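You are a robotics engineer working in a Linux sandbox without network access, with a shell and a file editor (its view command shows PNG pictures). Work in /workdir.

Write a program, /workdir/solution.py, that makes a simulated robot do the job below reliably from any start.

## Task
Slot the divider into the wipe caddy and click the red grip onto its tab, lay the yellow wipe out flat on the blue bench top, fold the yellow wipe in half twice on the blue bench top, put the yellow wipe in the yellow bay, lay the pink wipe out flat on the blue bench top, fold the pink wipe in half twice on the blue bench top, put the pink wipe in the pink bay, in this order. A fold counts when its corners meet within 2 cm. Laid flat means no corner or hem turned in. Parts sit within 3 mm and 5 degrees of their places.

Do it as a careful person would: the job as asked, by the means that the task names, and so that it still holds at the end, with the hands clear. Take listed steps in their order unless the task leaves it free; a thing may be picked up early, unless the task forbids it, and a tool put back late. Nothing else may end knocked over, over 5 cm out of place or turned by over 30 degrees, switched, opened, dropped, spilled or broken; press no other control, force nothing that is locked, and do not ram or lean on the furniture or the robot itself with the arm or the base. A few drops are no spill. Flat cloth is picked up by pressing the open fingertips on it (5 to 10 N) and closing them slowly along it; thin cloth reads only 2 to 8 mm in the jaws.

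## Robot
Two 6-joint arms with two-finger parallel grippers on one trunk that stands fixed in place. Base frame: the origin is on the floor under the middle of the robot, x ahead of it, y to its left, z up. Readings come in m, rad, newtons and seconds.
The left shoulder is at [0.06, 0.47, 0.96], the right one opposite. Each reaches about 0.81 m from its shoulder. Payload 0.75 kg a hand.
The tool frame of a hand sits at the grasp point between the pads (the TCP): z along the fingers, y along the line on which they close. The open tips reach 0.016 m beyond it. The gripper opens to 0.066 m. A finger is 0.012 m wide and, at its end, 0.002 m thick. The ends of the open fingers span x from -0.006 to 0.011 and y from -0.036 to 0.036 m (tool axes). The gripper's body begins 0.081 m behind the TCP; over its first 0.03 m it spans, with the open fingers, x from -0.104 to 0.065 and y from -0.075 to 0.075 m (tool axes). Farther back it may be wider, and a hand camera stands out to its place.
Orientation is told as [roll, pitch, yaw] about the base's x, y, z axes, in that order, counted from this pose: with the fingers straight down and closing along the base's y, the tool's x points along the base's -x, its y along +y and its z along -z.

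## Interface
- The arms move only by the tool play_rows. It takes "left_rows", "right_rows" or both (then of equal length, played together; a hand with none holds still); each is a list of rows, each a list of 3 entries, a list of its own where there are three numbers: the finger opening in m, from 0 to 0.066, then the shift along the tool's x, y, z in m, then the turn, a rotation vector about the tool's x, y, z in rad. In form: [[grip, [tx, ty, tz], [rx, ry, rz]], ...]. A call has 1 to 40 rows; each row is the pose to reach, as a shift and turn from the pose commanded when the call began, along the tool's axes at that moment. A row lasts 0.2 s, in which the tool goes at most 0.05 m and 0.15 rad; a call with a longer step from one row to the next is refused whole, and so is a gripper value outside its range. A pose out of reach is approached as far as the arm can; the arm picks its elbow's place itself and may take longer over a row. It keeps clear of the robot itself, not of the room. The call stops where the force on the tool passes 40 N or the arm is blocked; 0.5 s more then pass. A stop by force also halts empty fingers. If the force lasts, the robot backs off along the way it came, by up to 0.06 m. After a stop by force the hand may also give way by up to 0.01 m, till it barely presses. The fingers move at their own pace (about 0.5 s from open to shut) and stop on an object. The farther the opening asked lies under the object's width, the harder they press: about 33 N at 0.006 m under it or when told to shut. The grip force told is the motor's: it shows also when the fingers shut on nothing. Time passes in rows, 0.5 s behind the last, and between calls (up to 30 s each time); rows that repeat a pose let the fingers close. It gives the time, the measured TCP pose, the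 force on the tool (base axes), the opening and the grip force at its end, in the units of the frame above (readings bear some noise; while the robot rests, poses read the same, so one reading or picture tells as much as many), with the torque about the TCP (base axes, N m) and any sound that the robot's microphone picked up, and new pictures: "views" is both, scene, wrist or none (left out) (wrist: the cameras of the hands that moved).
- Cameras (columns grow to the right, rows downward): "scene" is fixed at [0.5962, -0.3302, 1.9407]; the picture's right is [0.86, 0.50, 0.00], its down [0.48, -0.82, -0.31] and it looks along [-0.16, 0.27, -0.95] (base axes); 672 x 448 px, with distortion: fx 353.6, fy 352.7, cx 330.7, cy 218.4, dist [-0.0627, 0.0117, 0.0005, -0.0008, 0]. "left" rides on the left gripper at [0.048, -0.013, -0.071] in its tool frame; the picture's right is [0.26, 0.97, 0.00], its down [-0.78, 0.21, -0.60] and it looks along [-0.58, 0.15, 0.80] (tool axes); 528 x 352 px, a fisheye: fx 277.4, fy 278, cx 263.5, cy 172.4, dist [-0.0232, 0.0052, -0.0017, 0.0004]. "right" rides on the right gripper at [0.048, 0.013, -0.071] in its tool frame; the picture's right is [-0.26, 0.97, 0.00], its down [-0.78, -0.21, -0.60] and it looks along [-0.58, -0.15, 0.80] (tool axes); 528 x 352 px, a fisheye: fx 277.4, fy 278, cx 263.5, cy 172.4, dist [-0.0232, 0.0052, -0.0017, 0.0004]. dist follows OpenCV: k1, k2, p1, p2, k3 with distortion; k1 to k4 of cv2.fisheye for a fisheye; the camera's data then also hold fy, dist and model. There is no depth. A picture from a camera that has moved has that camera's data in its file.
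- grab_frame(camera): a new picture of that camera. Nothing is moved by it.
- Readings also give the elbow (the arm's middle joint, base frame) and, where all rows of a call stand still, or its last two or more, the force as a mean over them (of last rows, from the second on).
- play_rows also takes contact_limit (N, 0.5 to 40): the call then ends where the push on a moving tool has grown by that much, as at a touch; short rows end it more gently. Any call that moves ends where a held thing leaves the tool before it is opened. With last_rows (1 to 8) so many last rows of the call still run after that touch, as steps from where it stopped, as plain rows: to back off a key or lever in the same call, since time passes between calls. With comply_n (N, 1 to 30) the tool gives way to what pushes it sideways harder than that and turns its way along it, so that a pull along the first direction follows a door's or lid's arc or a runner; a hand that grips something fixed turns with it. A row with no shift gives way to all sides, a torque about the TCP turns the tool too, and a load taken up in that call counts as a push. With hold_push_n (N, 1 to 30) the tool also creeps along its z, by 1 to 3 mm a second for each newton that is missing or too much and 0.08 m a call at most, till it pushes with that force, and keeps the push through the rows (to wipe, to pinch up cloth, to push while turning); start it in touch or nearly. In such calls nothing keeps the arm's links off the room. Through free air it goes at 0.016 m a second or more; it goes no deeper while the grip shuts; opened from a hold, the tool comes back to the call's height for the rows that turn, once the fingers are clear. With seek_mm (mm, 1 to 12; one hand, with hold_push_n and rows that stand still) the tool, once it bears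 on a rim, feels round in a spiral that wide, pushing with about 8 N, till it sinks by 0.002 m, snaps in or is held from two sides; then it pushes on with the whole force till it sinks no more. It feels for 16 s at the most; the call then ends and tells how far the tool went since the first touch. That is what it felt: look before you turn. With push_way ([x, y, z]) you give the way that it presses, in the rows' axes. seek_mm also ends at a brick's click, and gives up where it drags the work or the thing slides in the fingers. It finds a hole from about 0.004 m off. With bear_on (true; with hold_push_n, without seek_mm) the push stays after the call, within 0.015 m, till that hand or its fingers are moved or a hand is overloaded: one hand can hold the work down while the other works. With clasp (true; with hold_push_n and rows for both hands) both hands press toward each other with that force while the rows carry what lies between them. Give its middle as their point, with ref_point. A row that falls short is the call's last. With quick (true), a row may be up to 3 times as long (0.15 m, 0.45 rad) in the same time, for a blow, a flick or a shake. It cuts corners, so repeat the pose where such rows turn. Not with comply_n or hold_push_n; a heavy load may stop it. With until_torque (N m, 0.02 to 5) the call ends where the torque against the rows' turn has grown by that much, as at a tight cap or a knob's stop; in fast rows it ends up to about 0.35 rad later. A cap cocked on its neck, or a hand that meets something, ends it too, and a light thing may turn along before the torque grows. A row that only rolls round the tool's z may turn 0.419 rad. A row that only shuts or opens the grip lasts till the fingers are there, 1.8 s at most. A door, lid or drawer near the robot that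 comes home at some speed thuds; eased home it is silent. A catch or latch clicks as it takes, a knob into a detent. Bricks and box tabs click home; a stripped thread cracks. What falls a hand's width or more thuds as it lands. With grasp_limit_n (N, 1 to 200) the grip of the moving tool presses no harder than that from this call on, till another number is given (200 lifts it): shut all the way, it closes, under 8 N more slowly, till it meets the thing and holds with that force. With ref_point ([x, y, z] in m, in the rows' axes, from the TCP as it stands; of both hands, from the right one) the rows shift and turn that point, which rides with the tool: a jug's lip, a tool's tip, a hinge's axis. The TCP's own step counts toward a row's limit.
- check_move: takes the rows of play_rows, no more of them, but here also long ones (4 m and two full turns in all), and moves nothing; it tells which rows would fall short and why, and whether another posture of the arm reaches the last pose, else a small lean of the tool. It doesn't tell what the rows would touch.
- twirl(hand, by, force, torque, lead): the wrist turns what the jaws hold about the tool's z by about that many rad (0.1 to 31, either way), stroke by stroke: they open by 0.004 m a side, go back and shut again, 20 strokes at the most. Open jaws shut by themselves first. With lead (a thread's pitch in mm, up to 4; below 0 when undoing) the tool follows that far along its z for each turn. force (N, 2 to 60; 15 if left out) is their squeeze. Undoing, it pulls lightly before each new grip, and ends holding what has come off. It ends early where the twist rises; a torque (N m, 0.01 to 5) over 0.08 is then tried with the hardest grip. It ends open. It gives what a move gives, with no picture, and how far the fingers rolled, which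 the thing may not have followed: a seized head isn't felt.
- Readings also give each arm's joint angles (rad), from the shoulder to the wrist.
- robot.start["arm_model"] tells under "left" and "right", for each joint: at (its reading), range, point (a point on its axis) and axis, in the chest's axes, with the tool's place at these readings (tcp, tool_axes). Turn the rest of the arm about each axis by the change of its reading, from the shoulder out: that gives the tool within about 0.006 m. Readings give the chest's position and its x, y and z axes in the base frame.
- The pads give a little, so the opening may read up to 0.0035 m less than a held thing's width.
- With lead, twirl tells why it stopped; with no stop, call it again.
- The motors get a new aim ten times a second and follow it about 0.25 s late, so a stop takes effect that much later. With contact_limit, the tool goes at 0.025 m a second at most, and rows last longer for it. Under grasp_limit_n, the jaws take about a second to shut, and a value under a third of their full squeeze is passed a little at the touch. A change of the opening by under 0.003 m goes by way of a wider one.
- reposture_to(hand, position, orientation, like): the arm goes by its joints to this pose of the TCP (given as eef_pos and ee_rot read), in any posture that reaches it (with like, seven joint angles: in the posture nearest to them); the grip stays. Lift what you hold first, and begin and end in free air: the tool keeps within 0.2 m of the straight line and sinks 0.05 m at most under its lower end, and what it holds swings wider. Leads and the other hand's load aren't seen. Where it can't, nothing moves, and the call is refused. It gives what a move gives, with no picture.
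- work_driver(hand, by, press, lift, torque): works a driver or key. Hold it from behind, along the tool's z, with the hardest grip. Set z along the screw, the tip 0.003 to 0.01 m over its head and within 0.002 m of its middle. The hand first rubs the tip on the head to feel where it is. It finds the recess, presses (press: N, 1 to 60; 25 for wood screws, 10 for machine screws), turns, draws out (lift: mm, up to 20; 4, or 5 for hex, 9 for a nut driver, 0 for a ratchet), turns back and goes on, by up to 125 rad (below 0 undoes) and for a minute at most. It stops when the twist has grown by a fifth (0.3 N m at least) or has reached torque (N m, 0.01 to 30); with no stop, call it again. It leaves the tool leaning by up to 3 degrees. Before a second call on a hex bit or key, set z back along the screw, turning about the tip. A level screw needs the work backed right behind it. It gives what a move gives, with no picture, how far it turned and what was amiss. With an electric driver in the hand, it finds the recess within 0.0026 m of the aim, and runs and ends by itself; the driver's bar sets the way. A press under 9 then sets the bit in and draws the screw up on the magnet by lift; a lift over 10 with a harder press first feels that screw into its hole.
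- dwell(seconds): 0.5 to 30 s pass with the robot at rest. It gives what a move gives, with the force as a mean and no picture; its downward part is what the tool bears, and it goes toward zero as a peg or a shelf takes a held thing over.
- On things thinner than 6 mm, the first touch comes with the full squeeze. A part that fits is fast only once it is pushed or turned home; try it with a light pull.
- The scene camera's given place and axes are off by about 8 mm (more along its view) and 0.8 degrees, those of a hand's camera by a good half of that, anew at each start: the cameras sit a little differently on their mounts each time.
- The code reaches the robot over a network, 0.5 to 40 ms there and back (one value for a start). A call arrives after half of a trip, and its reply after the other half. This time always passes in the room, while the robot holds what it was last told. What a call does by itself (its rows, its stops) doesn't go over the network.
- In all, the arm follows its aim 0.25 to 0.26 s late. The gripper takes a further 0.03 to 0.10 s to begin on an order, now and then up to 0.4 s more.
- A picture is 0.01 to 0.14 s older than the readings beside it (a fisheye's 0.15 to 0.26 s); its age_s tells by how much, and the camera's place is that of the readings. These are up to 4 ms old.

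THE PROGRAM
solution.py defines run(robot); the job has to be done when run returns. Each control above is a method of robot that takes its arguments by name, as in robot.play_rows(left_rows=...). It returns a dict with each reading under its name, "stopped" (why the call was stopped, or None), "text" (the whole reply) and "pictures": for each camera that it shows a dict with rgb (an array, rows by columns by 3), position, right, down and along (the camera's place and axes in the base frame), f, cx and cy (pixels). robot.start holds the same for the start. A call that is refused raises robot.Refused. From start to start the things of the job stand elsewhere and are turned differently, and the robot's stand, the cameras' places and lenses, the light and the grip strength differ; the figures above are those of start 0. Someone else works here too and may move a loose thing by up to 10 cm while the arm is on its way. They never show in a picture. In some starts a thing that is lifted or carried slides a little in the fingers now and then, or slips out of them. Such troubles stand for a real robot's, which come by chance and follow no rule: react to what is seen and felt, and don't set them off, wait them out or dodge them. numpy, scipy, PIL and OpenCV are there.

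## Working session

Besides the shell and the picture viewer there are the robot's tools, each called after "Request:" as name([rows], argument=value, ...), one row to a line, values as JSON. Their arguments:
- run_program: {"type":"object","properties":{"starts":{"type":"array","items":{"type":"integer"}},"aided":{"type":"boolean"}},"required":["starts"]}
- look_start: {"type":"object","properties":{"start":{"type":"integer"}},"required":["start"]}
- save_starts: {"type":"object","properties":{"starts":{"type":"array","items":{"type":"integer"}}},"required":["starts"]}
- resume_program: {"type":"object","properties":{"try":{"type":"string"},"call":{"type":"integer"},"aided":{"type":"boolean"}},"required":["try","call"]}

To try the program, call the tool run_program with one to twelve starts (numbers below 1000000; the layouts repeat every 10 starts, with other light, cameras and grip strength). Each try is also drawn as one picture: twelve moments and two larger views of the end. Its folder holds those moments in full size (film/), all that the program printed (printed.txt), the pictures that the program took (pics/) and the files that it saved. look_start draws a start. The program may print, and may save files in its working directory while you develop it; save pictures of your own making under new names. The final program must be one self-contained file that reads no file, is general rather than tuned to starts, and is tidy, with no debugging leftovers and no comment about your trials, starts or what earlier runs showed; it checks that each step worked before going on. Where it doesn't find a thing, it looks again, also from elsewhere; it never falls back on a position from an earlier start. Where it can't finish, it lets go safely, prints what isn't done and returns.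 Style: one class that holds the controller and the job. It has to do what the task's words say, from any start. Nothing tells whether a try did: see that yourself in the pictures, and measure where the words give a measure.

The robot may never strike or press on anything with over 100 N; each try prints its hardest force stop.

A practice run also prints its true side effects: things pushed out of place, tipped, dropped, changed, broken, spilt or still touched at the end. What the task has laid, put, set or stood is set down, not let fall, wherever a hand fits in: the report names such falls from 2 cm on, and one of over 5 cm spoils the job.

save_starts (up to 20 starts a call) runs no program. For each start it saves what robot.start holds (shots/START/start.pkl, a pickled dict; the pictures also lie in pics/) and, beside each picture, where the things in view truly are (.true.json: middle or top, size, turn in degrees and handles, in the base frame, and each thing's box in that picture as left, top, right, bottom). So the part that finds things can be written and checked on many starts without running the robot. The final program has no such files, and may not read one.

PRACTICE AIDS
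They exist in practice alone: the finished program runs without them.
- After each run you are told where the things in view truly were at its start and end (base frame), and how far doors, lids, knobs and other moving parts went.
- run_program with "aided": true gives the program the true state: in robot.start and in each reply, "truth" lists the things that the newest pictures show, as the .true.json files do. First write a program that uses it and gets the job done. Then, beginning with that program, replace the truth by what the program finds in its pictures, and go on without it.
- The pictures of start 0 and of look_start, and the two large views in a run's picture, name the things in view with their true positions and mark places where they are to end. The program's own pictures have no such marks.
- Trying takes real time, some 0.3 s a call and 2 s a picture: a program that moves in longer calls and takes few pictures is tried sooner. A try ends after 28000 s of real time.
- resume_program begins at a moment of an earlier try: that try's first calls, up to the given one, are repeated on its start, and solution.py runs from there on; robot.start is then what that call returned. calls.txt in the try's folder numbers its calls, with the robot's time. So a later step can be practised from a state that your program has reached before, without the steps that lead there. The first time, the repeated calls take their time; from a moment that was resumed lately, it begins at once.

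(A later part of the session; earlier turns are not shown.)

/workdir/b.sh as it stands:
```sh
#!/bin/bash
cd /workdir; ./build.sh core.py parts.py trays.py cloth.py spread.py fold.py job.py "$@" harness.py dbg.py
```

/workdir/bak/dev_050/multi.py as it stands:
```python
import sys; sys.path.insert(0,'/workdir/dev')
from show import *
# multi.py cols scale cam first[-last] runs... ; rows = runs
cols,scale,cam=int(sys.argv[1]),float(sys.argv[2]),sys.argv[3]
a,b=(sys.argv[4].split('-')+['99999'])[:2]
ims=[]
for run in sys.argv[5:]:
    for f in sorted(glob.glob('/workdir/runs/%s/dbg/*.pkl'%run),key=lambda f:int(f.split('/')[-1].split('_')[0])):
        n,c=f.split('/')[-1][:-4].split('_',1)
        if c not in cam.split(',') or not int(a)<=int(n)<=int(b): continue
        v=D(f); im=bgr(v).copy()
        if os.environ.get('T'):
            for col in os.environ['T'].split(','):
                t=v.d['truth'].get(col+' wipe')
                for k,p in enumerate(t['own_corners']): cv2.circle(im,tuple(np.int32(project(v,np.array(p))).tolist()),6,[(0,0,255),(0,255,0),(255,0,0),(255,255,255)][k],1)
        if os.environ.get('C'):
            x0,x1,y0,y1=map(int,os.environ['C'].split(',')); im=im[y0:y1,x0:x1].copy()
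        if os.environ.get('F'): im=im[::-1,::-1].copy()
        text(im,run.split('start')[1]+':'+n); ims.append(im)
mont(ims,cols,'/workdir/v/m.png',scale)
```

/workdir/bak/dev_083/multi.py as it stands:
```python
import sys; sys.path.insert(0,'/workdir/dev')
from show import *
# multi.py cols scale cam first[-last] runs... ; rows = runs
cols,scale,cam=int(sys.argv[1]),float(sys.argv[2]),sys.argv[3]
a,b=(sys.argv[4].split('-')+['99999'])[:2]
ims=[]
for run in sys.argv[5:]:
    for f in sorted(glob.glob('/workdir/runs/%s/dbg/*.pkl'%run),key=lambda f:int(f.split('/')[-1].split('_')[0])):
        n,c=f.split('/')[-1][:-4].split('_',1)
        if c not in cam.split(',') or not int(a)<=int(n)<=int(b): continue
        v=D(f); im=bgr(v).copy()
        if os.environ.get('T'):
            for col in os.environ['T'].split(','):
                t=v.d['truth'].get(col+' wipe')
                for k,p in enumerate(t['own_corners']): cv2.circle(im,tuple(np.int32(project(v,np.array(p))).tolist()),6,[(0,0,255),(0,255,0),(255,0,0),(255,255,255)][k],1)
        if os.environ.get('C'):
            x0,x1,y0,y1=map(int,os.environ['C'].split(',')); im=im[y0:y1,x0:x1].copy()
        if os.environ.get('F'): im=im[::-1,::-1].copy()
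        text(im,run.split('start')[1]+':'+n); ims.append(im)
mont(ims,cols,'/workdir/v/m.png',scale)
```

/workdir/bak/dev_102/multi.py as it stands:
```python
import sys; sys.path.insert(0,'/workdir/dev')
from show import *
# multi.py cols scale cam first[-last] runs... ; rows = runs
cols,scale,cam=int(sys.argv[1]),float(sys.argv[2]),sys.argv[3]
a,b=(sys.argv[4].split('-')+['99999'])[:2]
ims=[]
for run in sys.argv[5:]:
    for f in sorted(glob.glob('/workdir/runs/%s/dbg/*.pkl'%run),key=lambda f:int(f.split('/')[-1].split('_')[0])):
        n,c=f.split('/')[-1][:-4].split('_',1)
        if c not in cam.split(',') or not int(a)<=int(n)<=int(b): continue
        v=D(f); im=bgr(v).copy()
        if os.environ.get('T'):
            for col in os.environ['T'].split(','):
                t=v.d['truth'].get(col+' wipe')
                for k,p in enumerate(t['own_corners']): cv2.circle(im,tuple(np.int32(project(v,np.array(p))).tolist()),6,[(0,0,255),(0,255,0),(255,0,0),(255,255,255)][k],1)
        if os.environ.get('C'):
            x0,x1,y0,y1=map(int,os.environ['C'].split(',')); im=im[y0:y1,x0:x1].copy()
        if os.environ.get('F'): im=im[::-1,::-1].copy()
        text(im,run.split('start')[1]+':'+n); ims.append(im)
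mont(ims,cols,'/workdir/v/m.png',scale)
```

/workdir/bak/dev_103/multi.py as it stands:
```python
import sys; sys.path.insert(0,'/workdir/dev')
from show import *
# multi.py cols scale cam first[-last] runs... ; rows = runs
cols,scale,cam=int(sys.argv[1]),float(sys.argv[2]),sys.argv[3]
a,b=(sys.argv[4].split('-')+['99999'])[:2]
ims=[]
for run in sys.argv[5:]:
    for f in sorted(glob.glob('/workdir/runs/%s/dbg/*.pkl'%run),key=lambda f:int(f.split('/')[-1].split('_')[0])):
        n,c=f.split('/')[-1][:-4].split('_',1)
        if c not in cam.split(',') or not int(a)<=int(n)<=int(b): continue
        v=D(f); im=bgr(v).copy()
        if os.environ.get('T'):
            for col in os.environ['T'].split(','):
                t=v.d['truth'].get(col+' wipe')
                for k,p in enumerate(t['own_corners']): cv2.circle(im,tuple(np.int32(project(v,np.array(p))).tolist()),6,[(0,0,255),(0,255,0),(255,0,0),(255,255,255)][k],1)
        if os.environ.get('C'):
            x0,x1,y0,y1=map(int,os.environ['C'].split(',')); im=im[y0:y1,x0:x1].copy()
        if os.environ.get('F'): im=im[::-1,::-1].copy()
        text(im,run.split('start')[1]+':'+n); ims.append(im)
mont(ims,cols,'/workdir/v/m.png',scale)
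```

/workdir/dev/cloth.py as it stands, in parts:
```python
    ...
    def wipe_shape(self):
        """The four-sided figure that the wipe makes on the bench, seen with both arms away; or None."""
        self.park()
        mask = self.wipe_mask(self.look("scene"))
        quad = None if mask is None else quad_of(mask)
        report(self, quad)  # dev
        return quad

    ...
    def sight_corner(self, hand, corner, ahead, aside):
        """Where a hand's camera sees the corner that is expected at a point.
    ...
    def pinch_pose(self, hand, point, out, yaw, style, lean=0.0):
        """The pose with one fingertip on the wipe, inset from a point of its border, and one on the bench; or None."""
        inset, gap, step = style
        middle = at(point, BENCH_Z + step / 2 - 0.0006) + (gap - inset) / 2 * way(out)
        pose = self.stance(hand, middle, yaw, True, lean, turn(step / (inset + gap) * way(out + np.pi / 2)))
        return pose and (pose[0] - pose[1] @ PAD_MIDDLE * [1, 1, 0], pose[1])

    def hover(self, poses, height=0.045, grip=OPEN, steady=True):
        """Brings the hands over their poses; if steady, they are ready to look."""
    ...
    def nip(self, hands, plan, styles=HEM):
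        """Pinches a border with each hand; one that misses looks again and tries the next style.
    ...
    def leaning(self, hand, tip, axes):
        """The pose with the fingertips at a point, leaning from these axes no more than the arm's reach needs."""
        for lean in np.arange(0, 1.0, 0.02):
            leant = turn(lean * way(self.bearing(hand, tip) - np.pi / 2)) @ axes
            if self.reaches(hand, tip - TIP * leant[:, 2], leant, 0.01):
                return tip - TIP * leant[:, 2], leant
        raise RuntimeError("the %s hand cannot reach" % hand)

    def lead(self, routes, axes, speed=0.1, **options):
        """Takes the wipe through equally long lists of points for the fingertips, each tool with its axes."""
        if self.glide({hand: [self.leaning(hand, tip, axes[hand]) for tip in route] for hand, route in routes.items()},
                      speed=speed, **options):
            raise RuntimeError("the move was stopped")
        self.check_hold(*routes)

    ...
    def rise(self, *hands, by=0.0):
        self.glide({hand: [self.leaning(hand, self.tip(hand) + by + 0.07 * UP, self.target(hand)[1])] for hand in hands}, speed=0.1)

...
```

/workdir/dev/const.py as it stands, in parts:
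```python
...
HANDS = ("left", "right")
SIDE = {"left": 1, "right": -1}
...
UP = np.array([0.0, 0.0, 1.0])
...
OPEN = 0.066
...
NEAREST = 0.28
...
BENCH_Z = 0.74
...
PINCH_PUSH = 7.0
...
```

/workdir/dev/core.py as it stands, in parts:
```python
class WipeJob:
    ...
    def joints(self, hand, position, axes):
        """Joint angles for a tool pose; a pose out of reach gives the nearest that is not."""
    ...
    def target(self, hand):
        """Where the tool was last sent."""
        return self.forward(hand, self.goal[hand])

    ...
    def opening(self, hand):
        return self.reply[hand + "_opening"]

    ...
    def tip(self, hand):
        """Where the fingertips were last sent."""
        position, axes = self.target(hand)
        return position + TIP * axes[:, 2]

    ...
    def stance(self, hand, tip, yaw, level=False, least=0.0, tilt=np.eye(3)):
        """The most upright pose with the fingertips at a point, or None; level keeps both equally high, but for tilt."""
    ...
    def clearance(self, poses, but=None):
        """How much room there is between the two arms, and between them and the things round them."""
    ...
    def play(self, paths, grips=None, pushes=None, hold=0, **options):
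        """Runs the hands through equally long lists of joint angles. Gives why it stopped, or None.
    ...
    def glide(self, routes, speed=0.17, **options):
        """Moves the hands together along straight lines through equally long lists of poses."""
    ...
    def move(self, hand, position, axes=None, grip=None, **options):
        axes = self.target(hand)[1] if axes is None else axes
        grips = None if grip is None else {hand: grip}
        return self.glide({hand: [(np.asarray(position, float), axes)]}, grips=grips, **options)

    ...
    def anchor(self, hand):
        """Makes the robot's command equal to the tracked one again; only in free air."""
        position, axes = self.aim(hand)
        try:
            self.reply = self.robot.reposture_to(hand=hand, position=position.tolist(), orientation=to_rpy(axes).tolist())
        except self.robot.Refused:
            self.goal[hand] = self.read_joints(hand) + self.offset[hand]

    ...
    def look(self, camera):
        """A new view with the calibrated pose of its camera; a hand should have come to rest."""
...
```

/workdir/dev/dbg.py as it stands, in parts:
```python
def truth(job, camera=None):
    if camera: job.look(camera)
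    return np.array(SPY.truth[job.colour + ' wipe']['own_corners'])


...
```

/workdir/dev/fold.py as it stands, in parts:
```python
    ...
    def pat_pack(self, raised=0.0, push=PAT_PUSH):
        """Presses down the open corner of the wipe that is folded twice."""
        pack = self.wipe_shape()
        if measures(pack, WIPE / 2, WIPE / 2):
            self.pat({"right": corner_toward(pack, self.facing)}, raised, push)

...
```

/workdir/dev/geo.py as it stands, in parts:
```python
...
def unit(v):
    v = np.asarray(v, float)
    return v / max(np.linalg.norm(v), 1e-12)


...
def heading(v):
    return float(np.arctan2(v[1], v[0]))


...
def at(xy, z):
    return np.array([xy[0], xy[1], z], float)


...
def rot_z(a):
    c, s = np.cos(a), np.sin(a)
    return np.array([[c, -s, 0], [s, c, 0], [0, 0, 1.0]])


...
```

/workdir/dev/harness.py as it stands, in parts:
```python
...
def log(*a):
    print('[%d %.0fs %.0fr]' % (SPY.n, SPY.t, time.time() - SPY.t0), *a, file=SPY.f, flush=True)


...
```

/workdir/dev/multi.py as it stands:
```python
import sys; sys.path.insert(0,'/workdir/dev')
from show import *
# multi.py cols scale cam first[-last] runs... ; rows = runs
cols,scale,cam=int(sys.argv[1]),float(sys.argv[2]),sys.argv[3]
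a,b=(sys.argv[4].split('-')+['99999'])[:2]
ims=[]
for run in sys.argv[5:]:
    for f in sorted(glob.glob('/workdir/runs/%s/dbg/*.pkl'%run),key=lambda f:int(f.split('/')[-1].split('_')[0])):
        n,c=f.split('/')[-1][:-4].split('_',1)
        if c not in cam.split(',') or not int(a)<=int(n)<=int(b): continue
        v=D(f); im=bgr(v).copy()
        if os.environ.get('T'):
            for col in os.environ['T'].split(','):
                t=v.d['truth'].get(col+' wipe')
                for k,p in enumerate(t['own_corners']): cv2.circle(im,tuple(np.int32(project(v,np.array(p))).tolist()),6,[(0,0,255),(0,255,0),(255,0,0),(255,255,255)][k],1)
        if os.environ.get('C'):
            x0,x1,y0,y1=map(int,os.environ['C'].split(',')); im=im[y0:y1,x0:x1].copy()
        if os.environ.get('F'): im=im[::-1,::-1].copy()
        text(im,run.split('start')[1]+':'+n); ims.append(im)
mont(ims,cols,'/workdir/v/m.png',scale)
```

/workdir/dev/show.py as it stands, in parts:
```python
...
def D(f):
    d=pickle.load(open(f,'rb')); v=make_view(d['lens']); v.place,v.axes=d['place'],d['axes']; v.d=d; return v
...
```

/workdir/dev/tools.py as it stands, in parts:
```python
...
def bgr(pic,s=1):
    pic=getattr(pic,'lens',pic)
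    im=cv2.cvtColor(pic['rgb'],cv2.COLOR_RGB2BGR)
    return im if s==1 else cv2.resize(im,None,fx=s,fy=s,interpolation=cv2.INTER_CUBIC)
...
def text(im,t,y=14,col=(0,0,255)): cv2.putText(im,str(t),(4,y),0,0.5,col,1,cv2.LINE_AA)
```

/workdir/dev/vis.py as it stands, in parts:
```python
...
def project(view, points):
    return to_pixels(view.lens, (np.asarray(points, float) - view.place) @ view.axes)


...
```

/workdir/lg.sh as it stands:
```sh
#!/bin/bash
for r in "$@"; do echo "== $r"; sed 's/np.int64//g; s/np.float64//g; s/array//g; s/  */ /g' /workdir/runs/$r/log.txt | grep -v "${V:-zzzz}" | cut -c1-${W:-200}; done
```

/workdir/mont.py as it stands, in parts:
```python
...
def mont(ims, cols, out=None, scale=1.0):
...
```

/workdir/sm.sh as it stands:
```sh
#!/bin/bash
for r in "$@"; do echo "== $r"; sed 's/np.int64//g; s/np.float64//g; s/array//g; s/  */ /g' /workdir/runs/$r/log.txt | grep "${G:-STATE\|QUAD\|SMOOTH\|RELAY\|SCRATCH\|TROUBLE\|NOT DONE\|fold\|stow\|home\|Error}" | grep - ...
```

View /workdir/v/m.png

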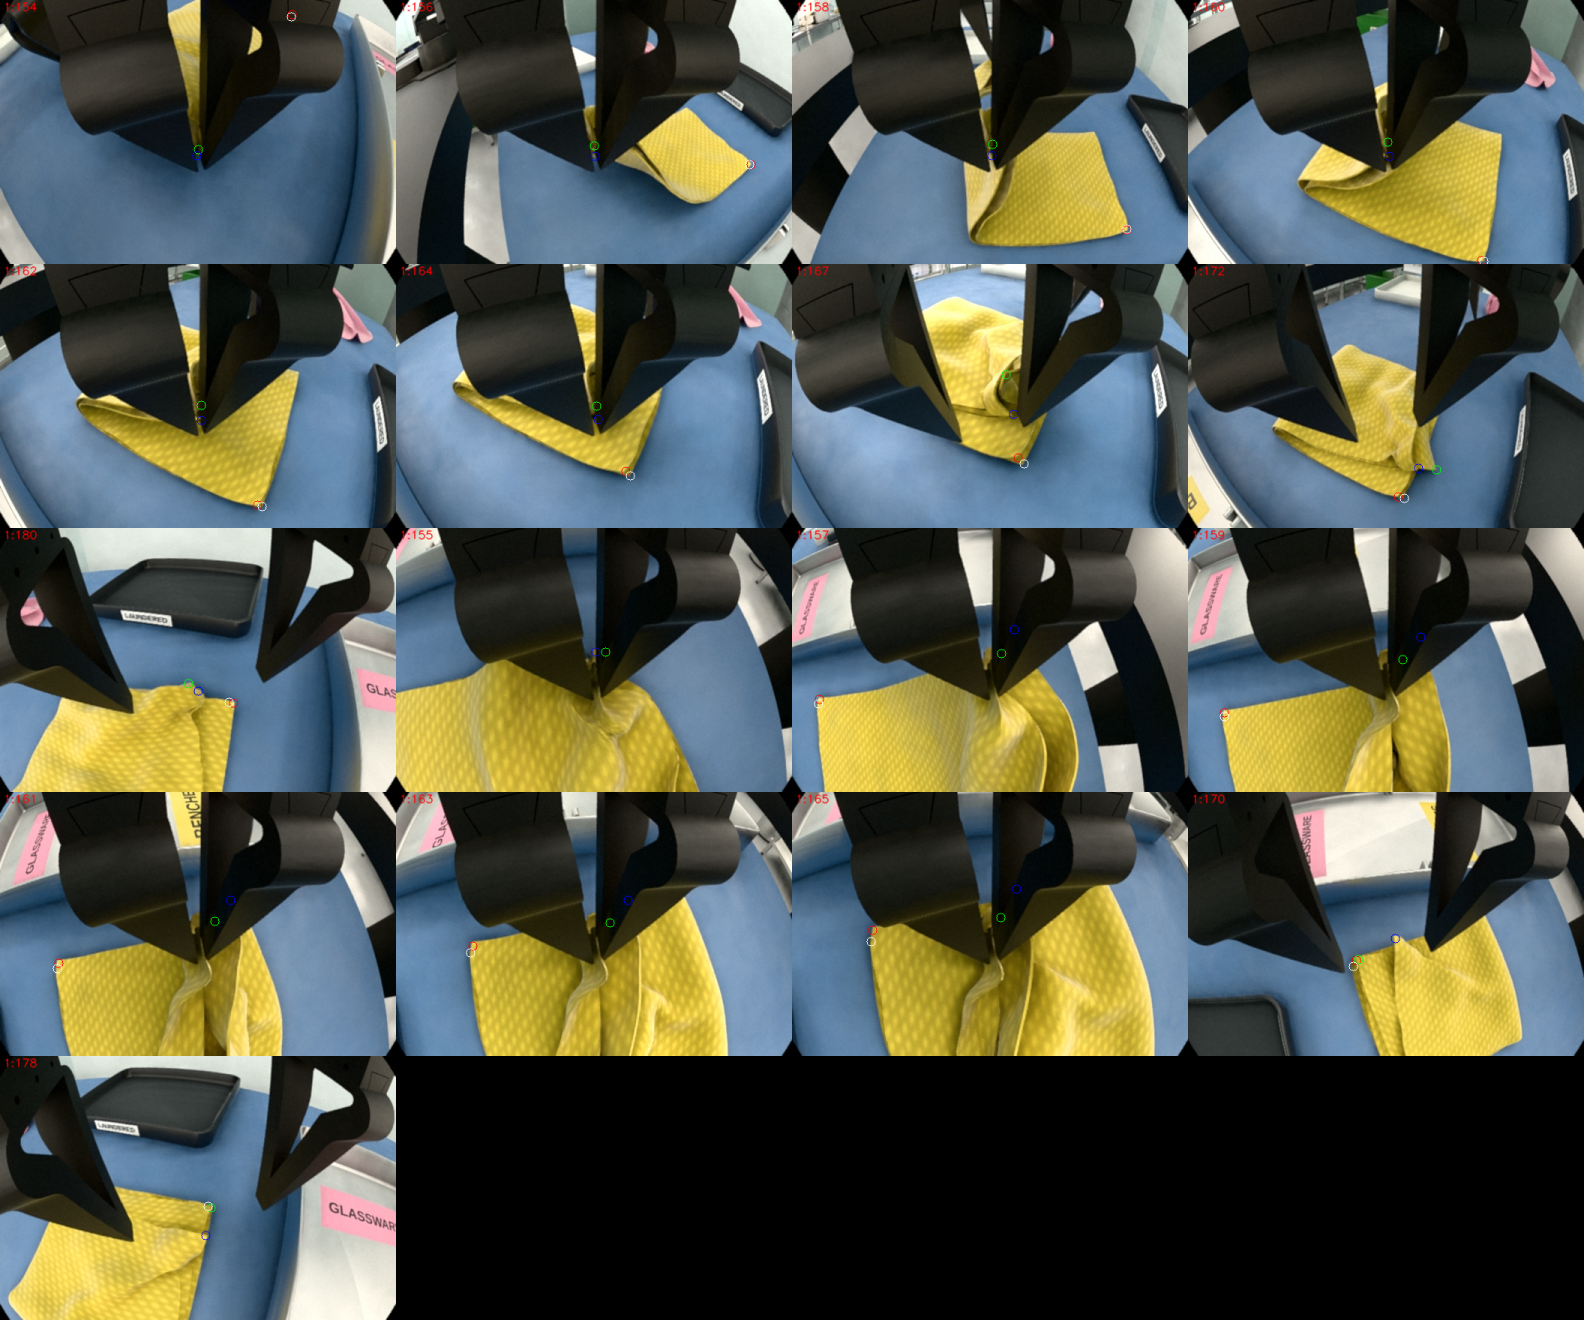

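```bash
cd /workdir; cat > dev/expw.py <<'EOF'


def foldy(self, quad, styles=((0.05, -0.005, 0.0),) * 2, asides={'left': 0.028, 'right': 0.02}, top=0.115, moving='outer', push=7.0,
          legs=(((0.105, 0.098), (0.06, 0.072)), ((0.02, 0.042),), ((-0.01, 0.022),)), sweep=(0.018, 0.0), hold=False, pats=((0.035, 0.02), (0.01, 0.01))):
    near = {"right": 0, "left": 3}
    across = unit(quad.corners[3] - quad.corners[0]); ahead = np.cross(across, UP); back = heading(-ahead)
    C = truth(self); nr = np.argsort(C @ ahead)[:2]; nr = nr[np.argsort(C[nr, 2])]; far = np.argsort(C @ ahead)[2:]
    def say(name):
        C = truth(self, 'right'); log(name, 'open', self.opening('right'), self.opening('left'), 'low,top', (1000 * (C[nr] - self.tip('right'))).round().astype(int).tolist(),
            'far', (1000 * (C[far] - self.tip('right'))).round().astype(int).tolist(), 'room %.3f' % self.clearance({h: self.target(h) for h in HANDS}))
    def beside(hand, corner, style, lean):
        return self.pinch_pose(hand, corner - SIDE[hand] * asides[hand] * across, back, back - SIDE[hand] * np.pi / 2, style, lean * (1.1 if hand == 'left' else 0.9))
    for lean in np.arange(0.1, 0.7, 0.03):
        if self.clearance({h: beside(h, quad.corners[near[h]], styles[0], lean) for h in HANDS}) > 0.016: break
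    log('lean', lean)
    def plan(hands, style):
        corners = {hand: self.sight_corner(hand, quad.corners[near[hand]], -ahead, SIDE[hand] * across) for hand in hands}
        poses = {hand: beside(hand, corners[hand], style, lean) for hand in hands}
        return {h: (p + 0.003 * UP, a) for h, (p, a) in poses.items()}, dict.fromkeys(hands, back if moving == 'outer' else back + np.pi)
    self.hover({hand: beside(hand, quad.corners[near[hand]], styles[0], lean) for hand in HANDS})
    global PINCH_PUSH
    poses = self.nip(HANDS, plan, styles)[0]
    axes = {hand: poses[hand][1] for hand in HANDS}
    inset = styles[0][0]
    say('held')
    retreat = min(self.tip(hand)[0] for hand in HANDS) - NEAREST - 0.02
    tops = {hand: at(self.tip(hand), BENCH_Z + top) - max(retreat, 0) * ahead for hand in HANDS}
    self.lead({hand: [tops[hand]] for hand in HANDS}, axes, hold=2)
    say('top')
    if hold: return
    goals = {hand: tops[hand] + (0.29 - inset - 0.5 * top) * ahead + SIDE[hand] * asides[hand] * across for hand in HANDS}
    for marks in legs:
        goals = {hand: self.sight_corner(hand, goals[hand], ahead, SIDE[hand] * across) for hand in HANDS}
        along = unit(goals["left"] - goals["right"]); ahead = np.cross(along, UP)
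        self.lead({hand: [at(goals[hand], BENCH_Z + z) - SIDE[hand] * (asides[hand] - 0.0015) * along - (inset + short) * ahead for short, z in marks] for hand in HANDS},
                  {hand: rot_z(heading(along) - heading(across)) @ axes[hand] for hand in HANDS}, speed=0.08, hold=2)
        say('at %.3f' % (inset + marks[-1][0]))
    self.look('left')
    tips, axes, width = {hand: self.tip(hand) for hand in HANDS}, {hand: self.target(hand)[1] for hand in HANDS}, 0.03
    steps = np.linspace(0, 1, 4)[1:]
    self.play({hand: [self.joints(hand, *self.leaning(hand, tips[hand] + t * width / 2 * ahead, axes[hand])) for t in steps] for hand in HANDS}, grips=dict.fromkeys(HANDS, 0.003 + width * steps), hold=2)
    say('opened')
    ends = {hand: tips[hand] + (width / 2 + inset + marks[-1][0] - sweep[1]) * ahead for hand in HANDS}
    self.glide({hand: [self.leaning(hand, at(ends[hand], BENCH_Z + sweep[0]), axes[hand])] for hand in HANDS}, speed=0.05, hold=2)
    say('swept')
    self.rise(*HANDS)
    self.anchor('right'); say('free')
    self.facing = heading(ahead) - np.pi / 4
    self.pat_pack()
    self.move('right', *self.stance('right', at(truth(self).mean(0) - 0.03 * ahead, BENCH_Z + 0.07), 0.6), grip=OPEN, hold=2); self.look('right')
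    return self.wipe_shape()
EOF
cat > cmd.txt <<'EOF'
job.layings = job.smoothings = job.misses = 0
q = job.wipe_shape()
foldy(job, q)
EOF
./b.sh expw.py
```

```text
(no output)
```

Request:
resume_program(try="066_start1", call=133, aided=true)

```text
start 1: the program ran to its end; ended at 296 s after 43 calls; force stops 0; side effects: wp pink tub was pushed out of place; picture: runs/108_start1/film.png
truly, at the start (base frame, m): divider middle [0.543, -0.45, 0.779], turned 6.0 degrees; red grip middle [0.417, -0.503, 0.751], turned -1.0 degrees; yellow wipe middle [0.339, 0.402, 0.763], its own corners [[0.313, 0.513, 0.745], [0.333, 0.418, 0.745], [0.443, 0.306, 0.77], [0.256, 0.418, 0.745]], 28% lying open; blue bench top top [0.51, 0.05, 0.74], turned -90.0 degrees; yellow bay top [0.355, -0.25, 0.744], turned -90.0 degrees; pink wipe middle [0.567, 0.41, 0.758], its own corners [[0.59, 0.487, 0.741], [0.525, 0.414, 0.741], [0.534, 0.272, 0.744], [0.682, 0.458, 0.741]], 32% lying open; pink bay top [0.555, -0.25, 0.744], turned -90.0 degrees; wipe caddy middle [0.455, -0.25, 0.76], turned -90.0 degrees; white wash tray middle [0.343, 0.409, 0.752], turned -81.0 degrees; black wash tray middle [0.498, 0.059, 0.752], turned -142.0 degrees
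truly, at the end (base frame, m): divider middle [0.543, -0.45, 0.779], turned 6.0 degrees; red grip middle [0.417, -0.503, 0.751], turned -1.0 degrees; yellow wipe middle [0.429, 0.004, 0.746], its own corners [[0.497, -0.063, 0.745], [0.474, -0.058, 0.768], [0.457, -0.054, 0.779], [0.5, -0.06, 0.742]], 24% lying open; blue bench top top [0.51, 0.05, 0.74], turned -90.0 degrees; yellow bay top [0.355, -0.25, 0.744], turned -90.0 degrees; pink wipe middle [0.567, 0.41, 0.758], its own corners [[0.59, 0.487, 0.741], [0.525, 0.414, 0.741], [0.534, 0.272, 0.744], [0.682, 0.458, 0.741]], 32% lying open; pink bay top [0.555, -0.25, 0.744], turned -90.0 degrees; white wash tray middle [0.343, 0.409, 0.752], turned -81.0 degrees; divider rest middle [0.543, -0.45, 0.752], turned 6.0 degrees
```

```bash
cd /workdir; R=$(ls runs | tail -1); V='CHECKPOINT\|resumed\|TEXT\|134 249\|^ ' W=210 ./lg.sh $R;  F=1 T=yellow python3 dev/multi.py 4 0.7 right,left 140 $R
```

```text
== 108_start1
[138 257s 15r] corner left 1 7 truth (2, [4, -148, 1])
[139 257s 16r] corner right 3 -1 truth (2, [1, 1, 1])
[140 259s 22r] down {'left': ([7.4, 0.5, 0.9], (0.74)), 'right': ([2.7, 0.9, 2.2], (0.6))}
[143 263s 45r] pinched [0.0037, 0.0038]
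[144 263s 47r] held open 0.0038 0.0037 low,top [[-17, -16, -14], [-19, -11, 2]] far [[232, -14, -8], [237, -12, -13]] room -0.002
[146 265s 62r] top open 0.0038 0.0037 low,top [[-15, -18, -11], [-16, -12, 5]] far [[189, -16, -106], [194, -14, -111]] room 0.087
[147 265s 63r] corner left 15 1 truth (3, [-1, -144, 4])
[148 265s 64r] corner right 12 4 truth (3, [-1, 4, 4])
[150 268s 76r] at 0.110 open 0.0038 0.0037 low,top [[-19, -14, -8], [-19, -8, 7]] far [[104, -16, -63], [109, -14, -68]] room 0.052
[151 268s 77r] corner left 0 None truth (3, [-1, -144, 4])
[152 268s 79r] corner right -1 0 truth (3, [0, 4, 4])
[154 269s 90r] at 0.070 open 0.0038 0.0037 low,top [[-19, -13, -10], [-19, -7, 5]] far [[66, -16, -33], [70, -14, -38]] room 0.020
[155 269s 91r] corner left 0 None truth (3, [0, -144, 4])
[156 269s 93r] corner right 0 None truth (3, [0, 4, 4])
[158 271s 105r] at 0.040 open 0.0038 0.0037 low,top [[-19, -15, -8], [-20, -8, 4]] far [[36, -16, -12], [40, -14, -18]] room 0.002
[161 272s 117r] opened open 0.0334 0.0334 low,top [[-39, -12, 7], [-32, -10, 4]] far [[21, -17, -12], [25, -14, -19]] room 0.002
[163 274s 131r] swept open 0.0334 0.0334 low,top [[-52, -5, 25], [-46, -7, 17]] far [[-19, -17, -10], [-15, -14, -15]] room -0.002
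[166 276s 139r] free open 0.0334 0.0334 low,top [[-52, -5, -45], [-46, -7, -53]] far [[-19, -17, -80], [-15, -14, -85]] room 0.058
[168 281s 146r] STATE yellow [[491, -63, 8], [464, -53, 35], [458, -51, 43], [495, -60, 3]] open 0.24 top 43 sides [7, 39, 10, 55] xy 38 3d 55
[168 281s 146r] QUAD ([[359, -69], [499, -65], [493, 77], [359, 80]], 'sides', [140, 142, 134, 149], 'gaps', [5, 6, 2, 3], 'bends', [1, 1, 1, 1])
[171 289s 165r] patted {'right': [-4.3, 3.4, 0.4]}
[176 296s 190r] STATE yellow [[497, -63, 5], [474, -58, 28], [457, -54, 39], [500, -60, 2]] open 0.24 top 39 sides [5, 33, 21, 57] xy 43 3d 57
[176 296s 190r] QUAD ([[363, -72], [502, -64], [494, 79], [360, 77]], 'sides', [140, 143, 134, 149], 'gaps', [6, 4, 1, 2], 'bends', [1, 1, 1, 1])
```

View /workdir/v/m.png

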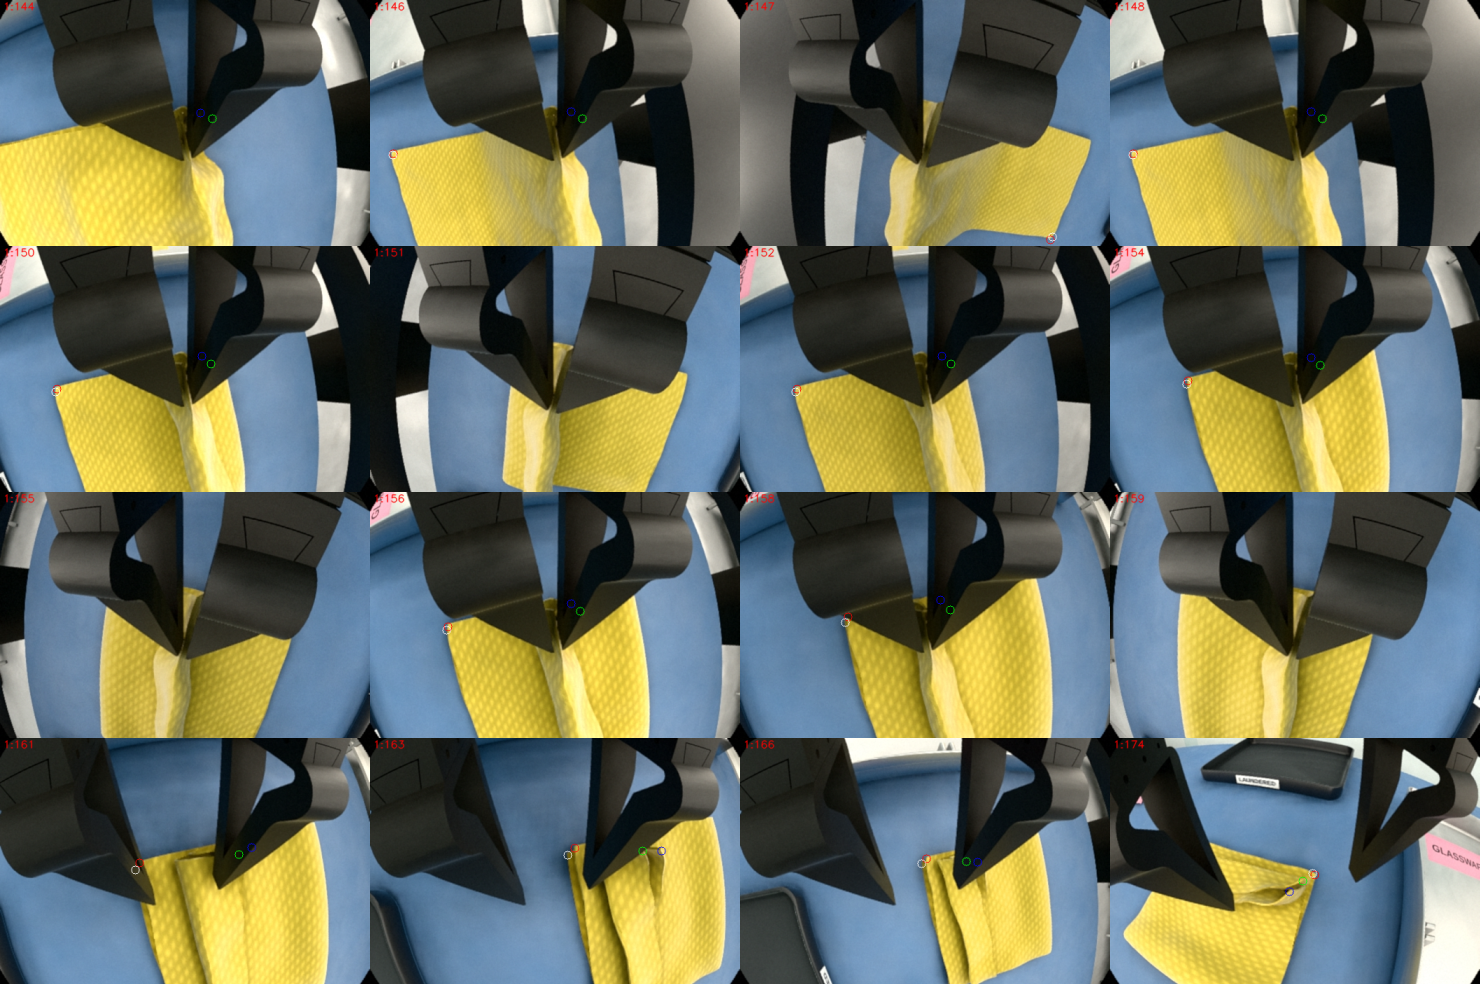

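```bash
cd /workdir; python3 - <<'EOF'
p='dev/expw.py'; s=open(p).read()
a=s.index("    for lean in np.arange(0.1, 0.7, 0.03):"); b=s.index("    def plan(hands, style):")
s=s[:a]+"    lean = 0.4\n"+s[b:]
s=s.replace("lean * (1.1 if hand == 'left' else 0.9)","lean * (1.2 if hand == 'left' else 0.8)")
a=s.index("    ends = {hand: tips[hand] + (width / 2"); b=s.index("    self.rise(*HANDS)")
s=s[:a]+'''    def spot(hand, short, z):
        return self.leaning(hand, at(goals[hand], BENCH_Z + z) - SIDE[hand] * (asides[hand] - 0.005) * along - short * ahead, axes[hand])
    self.glide({hand: [spot(hand, inset + marks[-1][0] - width / 2, 0.06), spot(hand, sweep[0][0], 0.06)] for hand in HANDS}, speed=0.1, hold=2)
    say('behind')
    self.glide({hand: [spot(hand, *sweep[0])] for hand in HANDS}, grips=dict.fromkeys(HANDS, 0.0), speed=0.08, hold=1)
    for mark in sweep[1:]:
        self.glide({hand: [spot(hand, *mark)] for hand in HANDS}, speed=0.05, hold=2)
        say('swept')
    self.glide({hand: [spot(hand, sweep[-1][0], 0.006)] for hand in HANDS}, speed=0.05, pushes=dict.fromkeys(HANDS, 4.0), hold=2)
    say('pressed')
'''+s[b:]
s=s.replace("sweep=(0.018, 0.0)","sweep=((0.085, 0.02), (0.04, 0.014), (0.018, 0.012))")
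open(p,'w').write(s)
EOF
cat > cmd.txt <<'EOF'
job.layings = job.smoothings = job.misses = 0
q = job.wipe_shape()
foldy(job, q, styles=((0.043, 0.0, 0.0),) * 2, legs=(((0.105, 0.098), (0.06, 0.072)), ((0.025, 0.042),), ((0.0, 0.022),)))
EOF
./b.sh expw.py
```

```text
(no output)
```

Request:
resume_program(try="066_start1", call=133, aided=true)

```text
start 1: the program ran to its end; ended at 303 s after 50 calls; force stops 0; side effects: wp pink tub was pushed out of place; picture: runs/109_start1/film.png
truly, at the start (base frame, m): divider middle [0.543, -0.45, 0.779], turned 6.0 degrees; red grip middle [0.417, -0.503, 0.751], turned -1.0 degrees; yellow wipe middle [0.339, 0.402, 0.763], its own corners [[0.313, 0.513, 0.745], [0.333, 0.418, 0.745], [0.443, 0.306, 0.77], [0.256, 0.418, 0.745]], 28% lying open; blue bench top top [0.51, 0.05, 0.74], turned -90.0 degrees; yellow bay top [0.355, -0.25, 0.744], turned -90.0 degrees; pink wipe middle [0.567, 0.41, 0.758], its own corners [[0.59, 0.487, 0.741], [0.525, 0.414, 0.741], [0.534, 0.272, 0.744], [0.682, 0.458, 0.741]], 32% lying open; pink bay top [0.555, -0.25, 0.744], turned -90.0 degrees; wipe caddy middle [0.455, -0.25, 0.76], turned -90.0 degrees; white wash tray middle [0.343, 0.409, 0.752], turned -81.0 degrees; black wash tray middle [0.498, 0.059, 0.752], turned -142.0 degrees
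truly, at the end (base frame, m): divider middle [0.543, -0.45, 0.779], turned 6.0 degrees; red grip middle [0.417, -0.503, 0.751], turned -1.0 degrees; yellow wipe middle [0.436, -0.002, 0.745], its own corners [[0.502, -0.073, 0.745], [0.507, -0.071, 0.753], [0.495, -0.073, 0.755], [0.506, -0.071, 0.741]], 26% lying open; blue bench top top [0.51, 0.05, 0.74], turned -90.0 degrees; yellow bay top [0.355, -0.25, 0.744], turned -90.0 degrees; pink wipe middle [0.567, 0.41, 0.758], its own corners [[0.59, 0.487, 0.741], [0.525, 0.414, 0.741], [0.534, 0.272, 0.744], [0.682, 0.458, 0.741]], 32% lying open; pink bay top [0.555, -0.25, 0.744], turned -90.0 degrees; white wash tray middle [0.343, 0.409, 0.752], turned -81.0 degrees; divider rest middle [0.543, -0.45, 0.752], turned 6.0 degrees
```

```bash
cd /workdir; R=$(ls runs | tail -1); V='CHECKPOINT\|resumed\|TEXT\|134 249\|^ \|corner' W=210 ./lg.sh $R;  F=1 T=yellow python3 dev/multi.py 4 0.6 right 157 $R
```

```text
== 109_start1
[140 259s 27r] down {'left': ([0.6, -1.3, 0.5], (0.48)), 'right': ([1.8, 0.3, 1.3], (0.32))}
[143 263s 55r] pinched [0.0046, 0.0056]
[144 263s 57r] held open 0.0056 0.0046 low,top [[-5, -16, -6], [-8, -14, -2]] far [[240, -8, -8], [245, -5, -13]] room 0.032
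[146 265s 72r] top open 0.0056 0.0046 low,top [[-3, -17, -6], [-6, -15, -2]] far [[195, -24, -106], [200, -22, -112]] room 0.032
[150 268s 89r] at 0.103 open 0.0056 0.0046 low,top [[-6, -14, -4], [-9, -12, 0]] far [[94, -20, -63], [98, -18, -69]] room 0.036
[154 270s 99r] at 0.068 open 0.0056 0.0046 low,top [[-6, -13, -4], [-9, -11, 0]] far [[62, -19, -33], [66, -17, -39]] room 0.036
[158 271s 110r] at 0.043 open 0.0056 0.0046 low,top [[-7, -14, -4], [-11, -12, 0]] far [[37, -18, -11], [41, -16, -18]] room 0.033
[161 272s 120r] opened open 0.0328 0.033 low,top [[-2, -16, 0], [15, -15, 0]] far [[22, -17, -14], [26, -15, -19]] room 0.032
[163 274s 129r] behind open 0.0328 0.033 low,top [[55, -15, -38], [75, -14, -39]] far [[80, -16, -54], [83, -14, -58]] room 0.043
[166 278s 136r] swept open 0.0 0.0 low,top [[10, -13, 8], [30, -12, 7]] far [[35, -14, -8], [38, -12, -12]] room 0.026
[168 279s 143r] swept open 0.0 0.0 low,top [[9, -12, -3], [17, -11, 3]] far [[13, -14, -8], [16, -11, -11]] room 0.026
[170 280s 149r] pressed open 0.0 0.0 low,top [[10, -12, -3], [21, -10, -3]] far [[13, -13, -5], [17, -11, -5]] room 0.022
[173 282s 158r] free open 0.0 0.0 low,top [[6, -12, -60], [18, -11, -63]] far [[14, -13, -71], [17, -11, -75]] room 0.043
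[175 287s 165r] STATE yellow [[500, -73, 5], [504, -71, 13], [492, -72, 16], [503, -71, 1]] open 0.25 top 23 sides [5, 9, 12, 19] xy 12 3d 19
[175 287s 165r] QUAD ([[359, -72], [508, -76], [506, 68], [364, 75]], 'sides', [148, 144, 142, 147], 'gaps', [4, 6, 2, 3], 'bends', [1, 1, 1, 1])
[178 295s 180r] patted {'right': [-5.9, 3.6, 0.4]}
[183 302s 204r] STATE yellow [[502, -73, 5], [507, -71, 13], [495, -73, 15], [506, -71, 1]] open 0.26 top 23 sides [6, 10, 12, 18] xy 12 3d 18
[183 302s 204r] QUAD ([[362, -74], [510, -75], [507, 69], [363, 73]], 'sides', [148, 144, 143, 147], 'gaps', [3, 6, 1, 3], 'bends', [1, 1, 1, 1])
```

View /workdir/v/m.png

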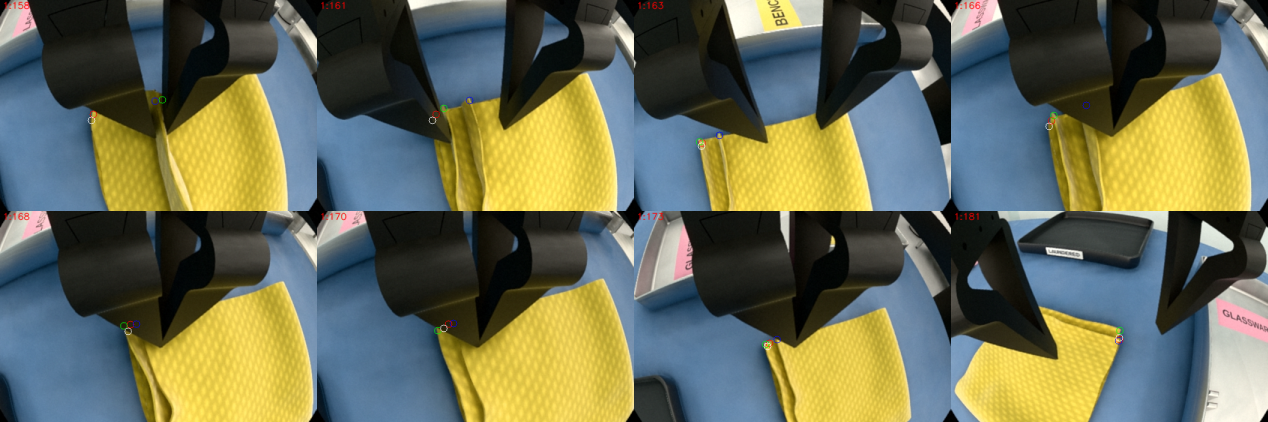

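```bash
cd /workdir; for r in 104_start5 104_start7 104_start4 104_start3; do echo == $r; sed 's/np.int64//g; s/np.float64//g; s/array//g; s/  */ /g; s/, /,/g' runs/$r/log.txt | awk '/STEP.*fold_over/{p=1} /CHECK lies_halved/{p=0} p' | grep -v "CHECKPOINT\|down\|TEXT\|STEP\|patted" | cut -c1-190 | grep -B8 -A3 "laid" | grep -v "^--" | sed 's/^\[\([0-9]*\) [0-9]*s [0-9]*r\]/\1/' ; done
```

```text
== 104_start5
211 QUAD ([[266,-88],[550,-68],[551,214],[266,201]],'sides',[284,283,285,288],'gaps',[8,2,4,5],'bends',[3,2,2,3])
262 corner left 2 7 truth (2,[2,-3,6])
263 corner right 3 0 truth (1,[11,14,9])
267 pinched [0.0018,0.0015]
269 corner left 5 -16 truth (3,[-3,-5,1])
270 corner right -7 10 truth (0,[1,0,7])
272 corner left -4 0 truth (3,[0,-4,1])
273 corner right 5 2 truth (0,[-1,1,6])
276 laid [[[23,-268,-14],[-5,-245,8],[5,23,11],[13,23,-19]],[[27,-30,-14],[-1,-7,8],[9,261,11],[17,261,-19]]] [([-1.,-3.,-0.]),([-2.,2.,-2.])]
279 let go [[8,-292,5],[0,-279,5],[-1,-1,12],[0,0,1]] xy 292 3d 292 top 18
285 STATE yellow [[500,-98,4],[492,-86,4],[493,195,8],[493,195,1]] open 0.52 top 18 sides [293,14,281,7] xy 293 3d 293
285 QUAD ([[354,-102],[496,-102],[491,195],[346,189]],'sides',[142,297,145,291],'gaps',[3,5,4,5],'bends',[2,3,2,2])
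== 104_start7
238 corner left 3 -1 truth (1,[15,-5,11])
239 corner right 3 0 truth (2,[4,6,1])
243 pinched [0.002,0.0017]
245 corner left 4 13 truth (0,[5,-1,1])
246 corner right 3 -11 truth (3,[4,4,1])
248 corner left 4 2 truth (0,[8,-2,1])
249 corner right -3 -1 truth (3,[2,3,1])
252 laid [[[30,27,-19],[11,13,4],[3,-264,6],[17,-265,-19]],[[28,268,-19],[9,254,4],[1,-23,6],[15,-24,-19]]] [([-1.,-5.,-0.]),([-5.,3.,-2.])]
255 let go [[0,0,1],[-16,-5,14],[-11,-287,10],[-14,-292,1]] xy 292 3d 292 top 19
261 STATE yellow [[511,227,1],[497,222,13],[502,-63,10],[499,-68,1]] open 0.52 top 18 sides [295,19,285,11] xy 295 3d 295
261 QUAD ([[352,-68],[496,-71],[504,227],[360,230]],'sides',[144,298,144,298],'gaps',[9,4,7,2],'bends',[2,3,2,3])
518 corner left 3 5 truth (2,[6,-2,5])
519 corner right 3 2 truth (1,[13,14,9])
523 pinched [0.0019,0.0022]
525 corner left -5 -12 truth (3,[8,-6,1])
526 corner right 1 5 truth (0,[0,3,7])
528 corner left 1 -2 truth (3,[3,-4,1])
529 corner right 5 1 truth (0,[5,4,5])
532 laid [[[55,-269,-14],[7,-237,11],[11,30,11],[47,16,-19]],[[50,-32,-14],[2,0,11],[6,267,11],[43,253,-19]]] [([-0.,-1.,-1.]),([-1.,-0.,-2.])]
535 let go [[37,-300,6],[13,-277,7],[0,0,1],[30,-15,1]] xy 302 3d 302 top 16
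541 STATE yellow [[532,-105,5],[507,-83,6],[492,193,1],[523,177,1]] open 0.54 top 16 sides [282,33,276,35] xy 301 3d 301
541 QUAD ([[376,-113],[526,-104],[513,193],[355,183]],'sides',[150,298,159,297],'gaps',[8,4,17,8],'bends',[2,2,4,4])
== 104_start4
400 corner left 7 7 truth (0,[7,-5,12])
401 corner right 4 0 truth (1,[16,17,14])
405 pinched [0.0029,0.0029]
407 corner left -11 9 truth (3,[-3,-6,1])
408 corner right -2 -7 truth (2,[1,5,6])
410 corner left 1 1 truth (3,[-3,-7,1])
411 corner right 0 2 truth (2,[1,6,6])
414 laid [[[14,8,10],[11,-247,14],[27,-263,-14],[9,21,-19]],[[4,248,10],[1,-7,14],[17,-23,-14],[-1,261,-19]]] [([-2.,-3.,-0.]),([-4.,4.,-1.])]
417 let go [[36,-7,7],[21,-277,4],[23,-284,3],[0,0,1]] xy 285 3d 285 top 24
423 STATE yellow [[513,175,5],[497,-99,4],[499,-103,2],[475,178,1]] open 0.49 top 23 sides [38,274,5,282] xy 282 3d 282
423 QUAD ([[352,-103],[491,-107],[511,188],[365,179]],'sides',[139,296,146,281],'gaps',[3,3,15,2],'bends',[1,3,6,6])
== 104_start3
235 corner left 3 6 truth (3,[4,-2,8])
236 corner right 4 2 truth (0,[5,4,10])
240 pinched [0.0017,0.0017]
242 corner left -6 9 truth (2,[5,0,2])
243 corner right -1 -16 truth (1,[-3,5,14])
245 corner left 5 2 truth (2,[6,-1,2])
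246 corner right -3 0 truth (1,[-4,6,14])
249 laid [[[-1,-256,11],[6,-255,-6],[44,30,-18],[-6,15,1]],[[4,-20,11],[11,-19,-6],[49,266,-18],[0,251,1]]] [([ 0.,-1.,0.]),([-2.,1.,-3.])]
252 let go [[-33,-290,15],[-38,-285,11],[0,0,1],[1,-10,17]] xy 292 3d 292 top 17
258 STATE yellow [[487,-78,7],[488,-77,5],[519,213,1],[519,203,16]] open 0.5 top 16 sides [283,2,292,18] xy 293 3d 293
258 QUAD ([[339,-66],[483,-79],[516,207],[375,226]],'sides',[144,288,142,294],'gaps',[4,3,3,4],'bends',[2,1,1,2])
```

```bash
cd /workdir; grep -h "down\|pinched" runs/104_start3/log.txt | sed 's/np.float64//g' | awk -F'[][ ]' '$2>=235 && $2<=241' | cut -c1-150;  grep -h "down\|pinched" runs/104_start4/log.txt | sed 's/np.float64//g' | awk -F'[][ ]' '$2>=400 && $2<=406' | cut -c1-150; python3 - <<'EOF'
import os,sys,subprocess
sys.path.insert(0,'/workdir/dev')
from show import *
ims=[]
for run,a,b in (('104_start3',235,249),('104_start4',400,414),('104_start7',518,532)):
    for f in sorted(glob.glob('/workdir/runs/%s/dbg/*_left.pkl'%run)):
        n=int(f.split('/')[-1].split('_')[0])
        if a<=n<=b:
            v=D(f); im=bgr(v).copy()
            for k,p in enumerate(v.d['truth']['yellow wipe']['own_corners']): cv2.circle(im,tuple(np.int32(project(v,np.array(p))).tolist()),6,(0,0,255),1)
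            im=im[::-1,::-1].copy(); text(im,run[-1]+':%d'%n); ims.append(im)
mont(ims,4,'/workdir/v/m.png',0.7)
EOF
```

```text
[237 458s 1474r] down {'left': ([-0.8, -1.0, -0.1], (0.12)), 'right': ([-0.3, -2.2, 1.0], (0.12))}
[240 462s 1491r] pinched [0.0017, 0.0017]
[402 791s 2977r] down {'left': ([1.4, 1.0, 1.0], (0.12)), 'right': ([0.6, -1.8, 0.2], (0.12))}
[405 795s 3002r] pinched [0.0029, 0.0029]
```

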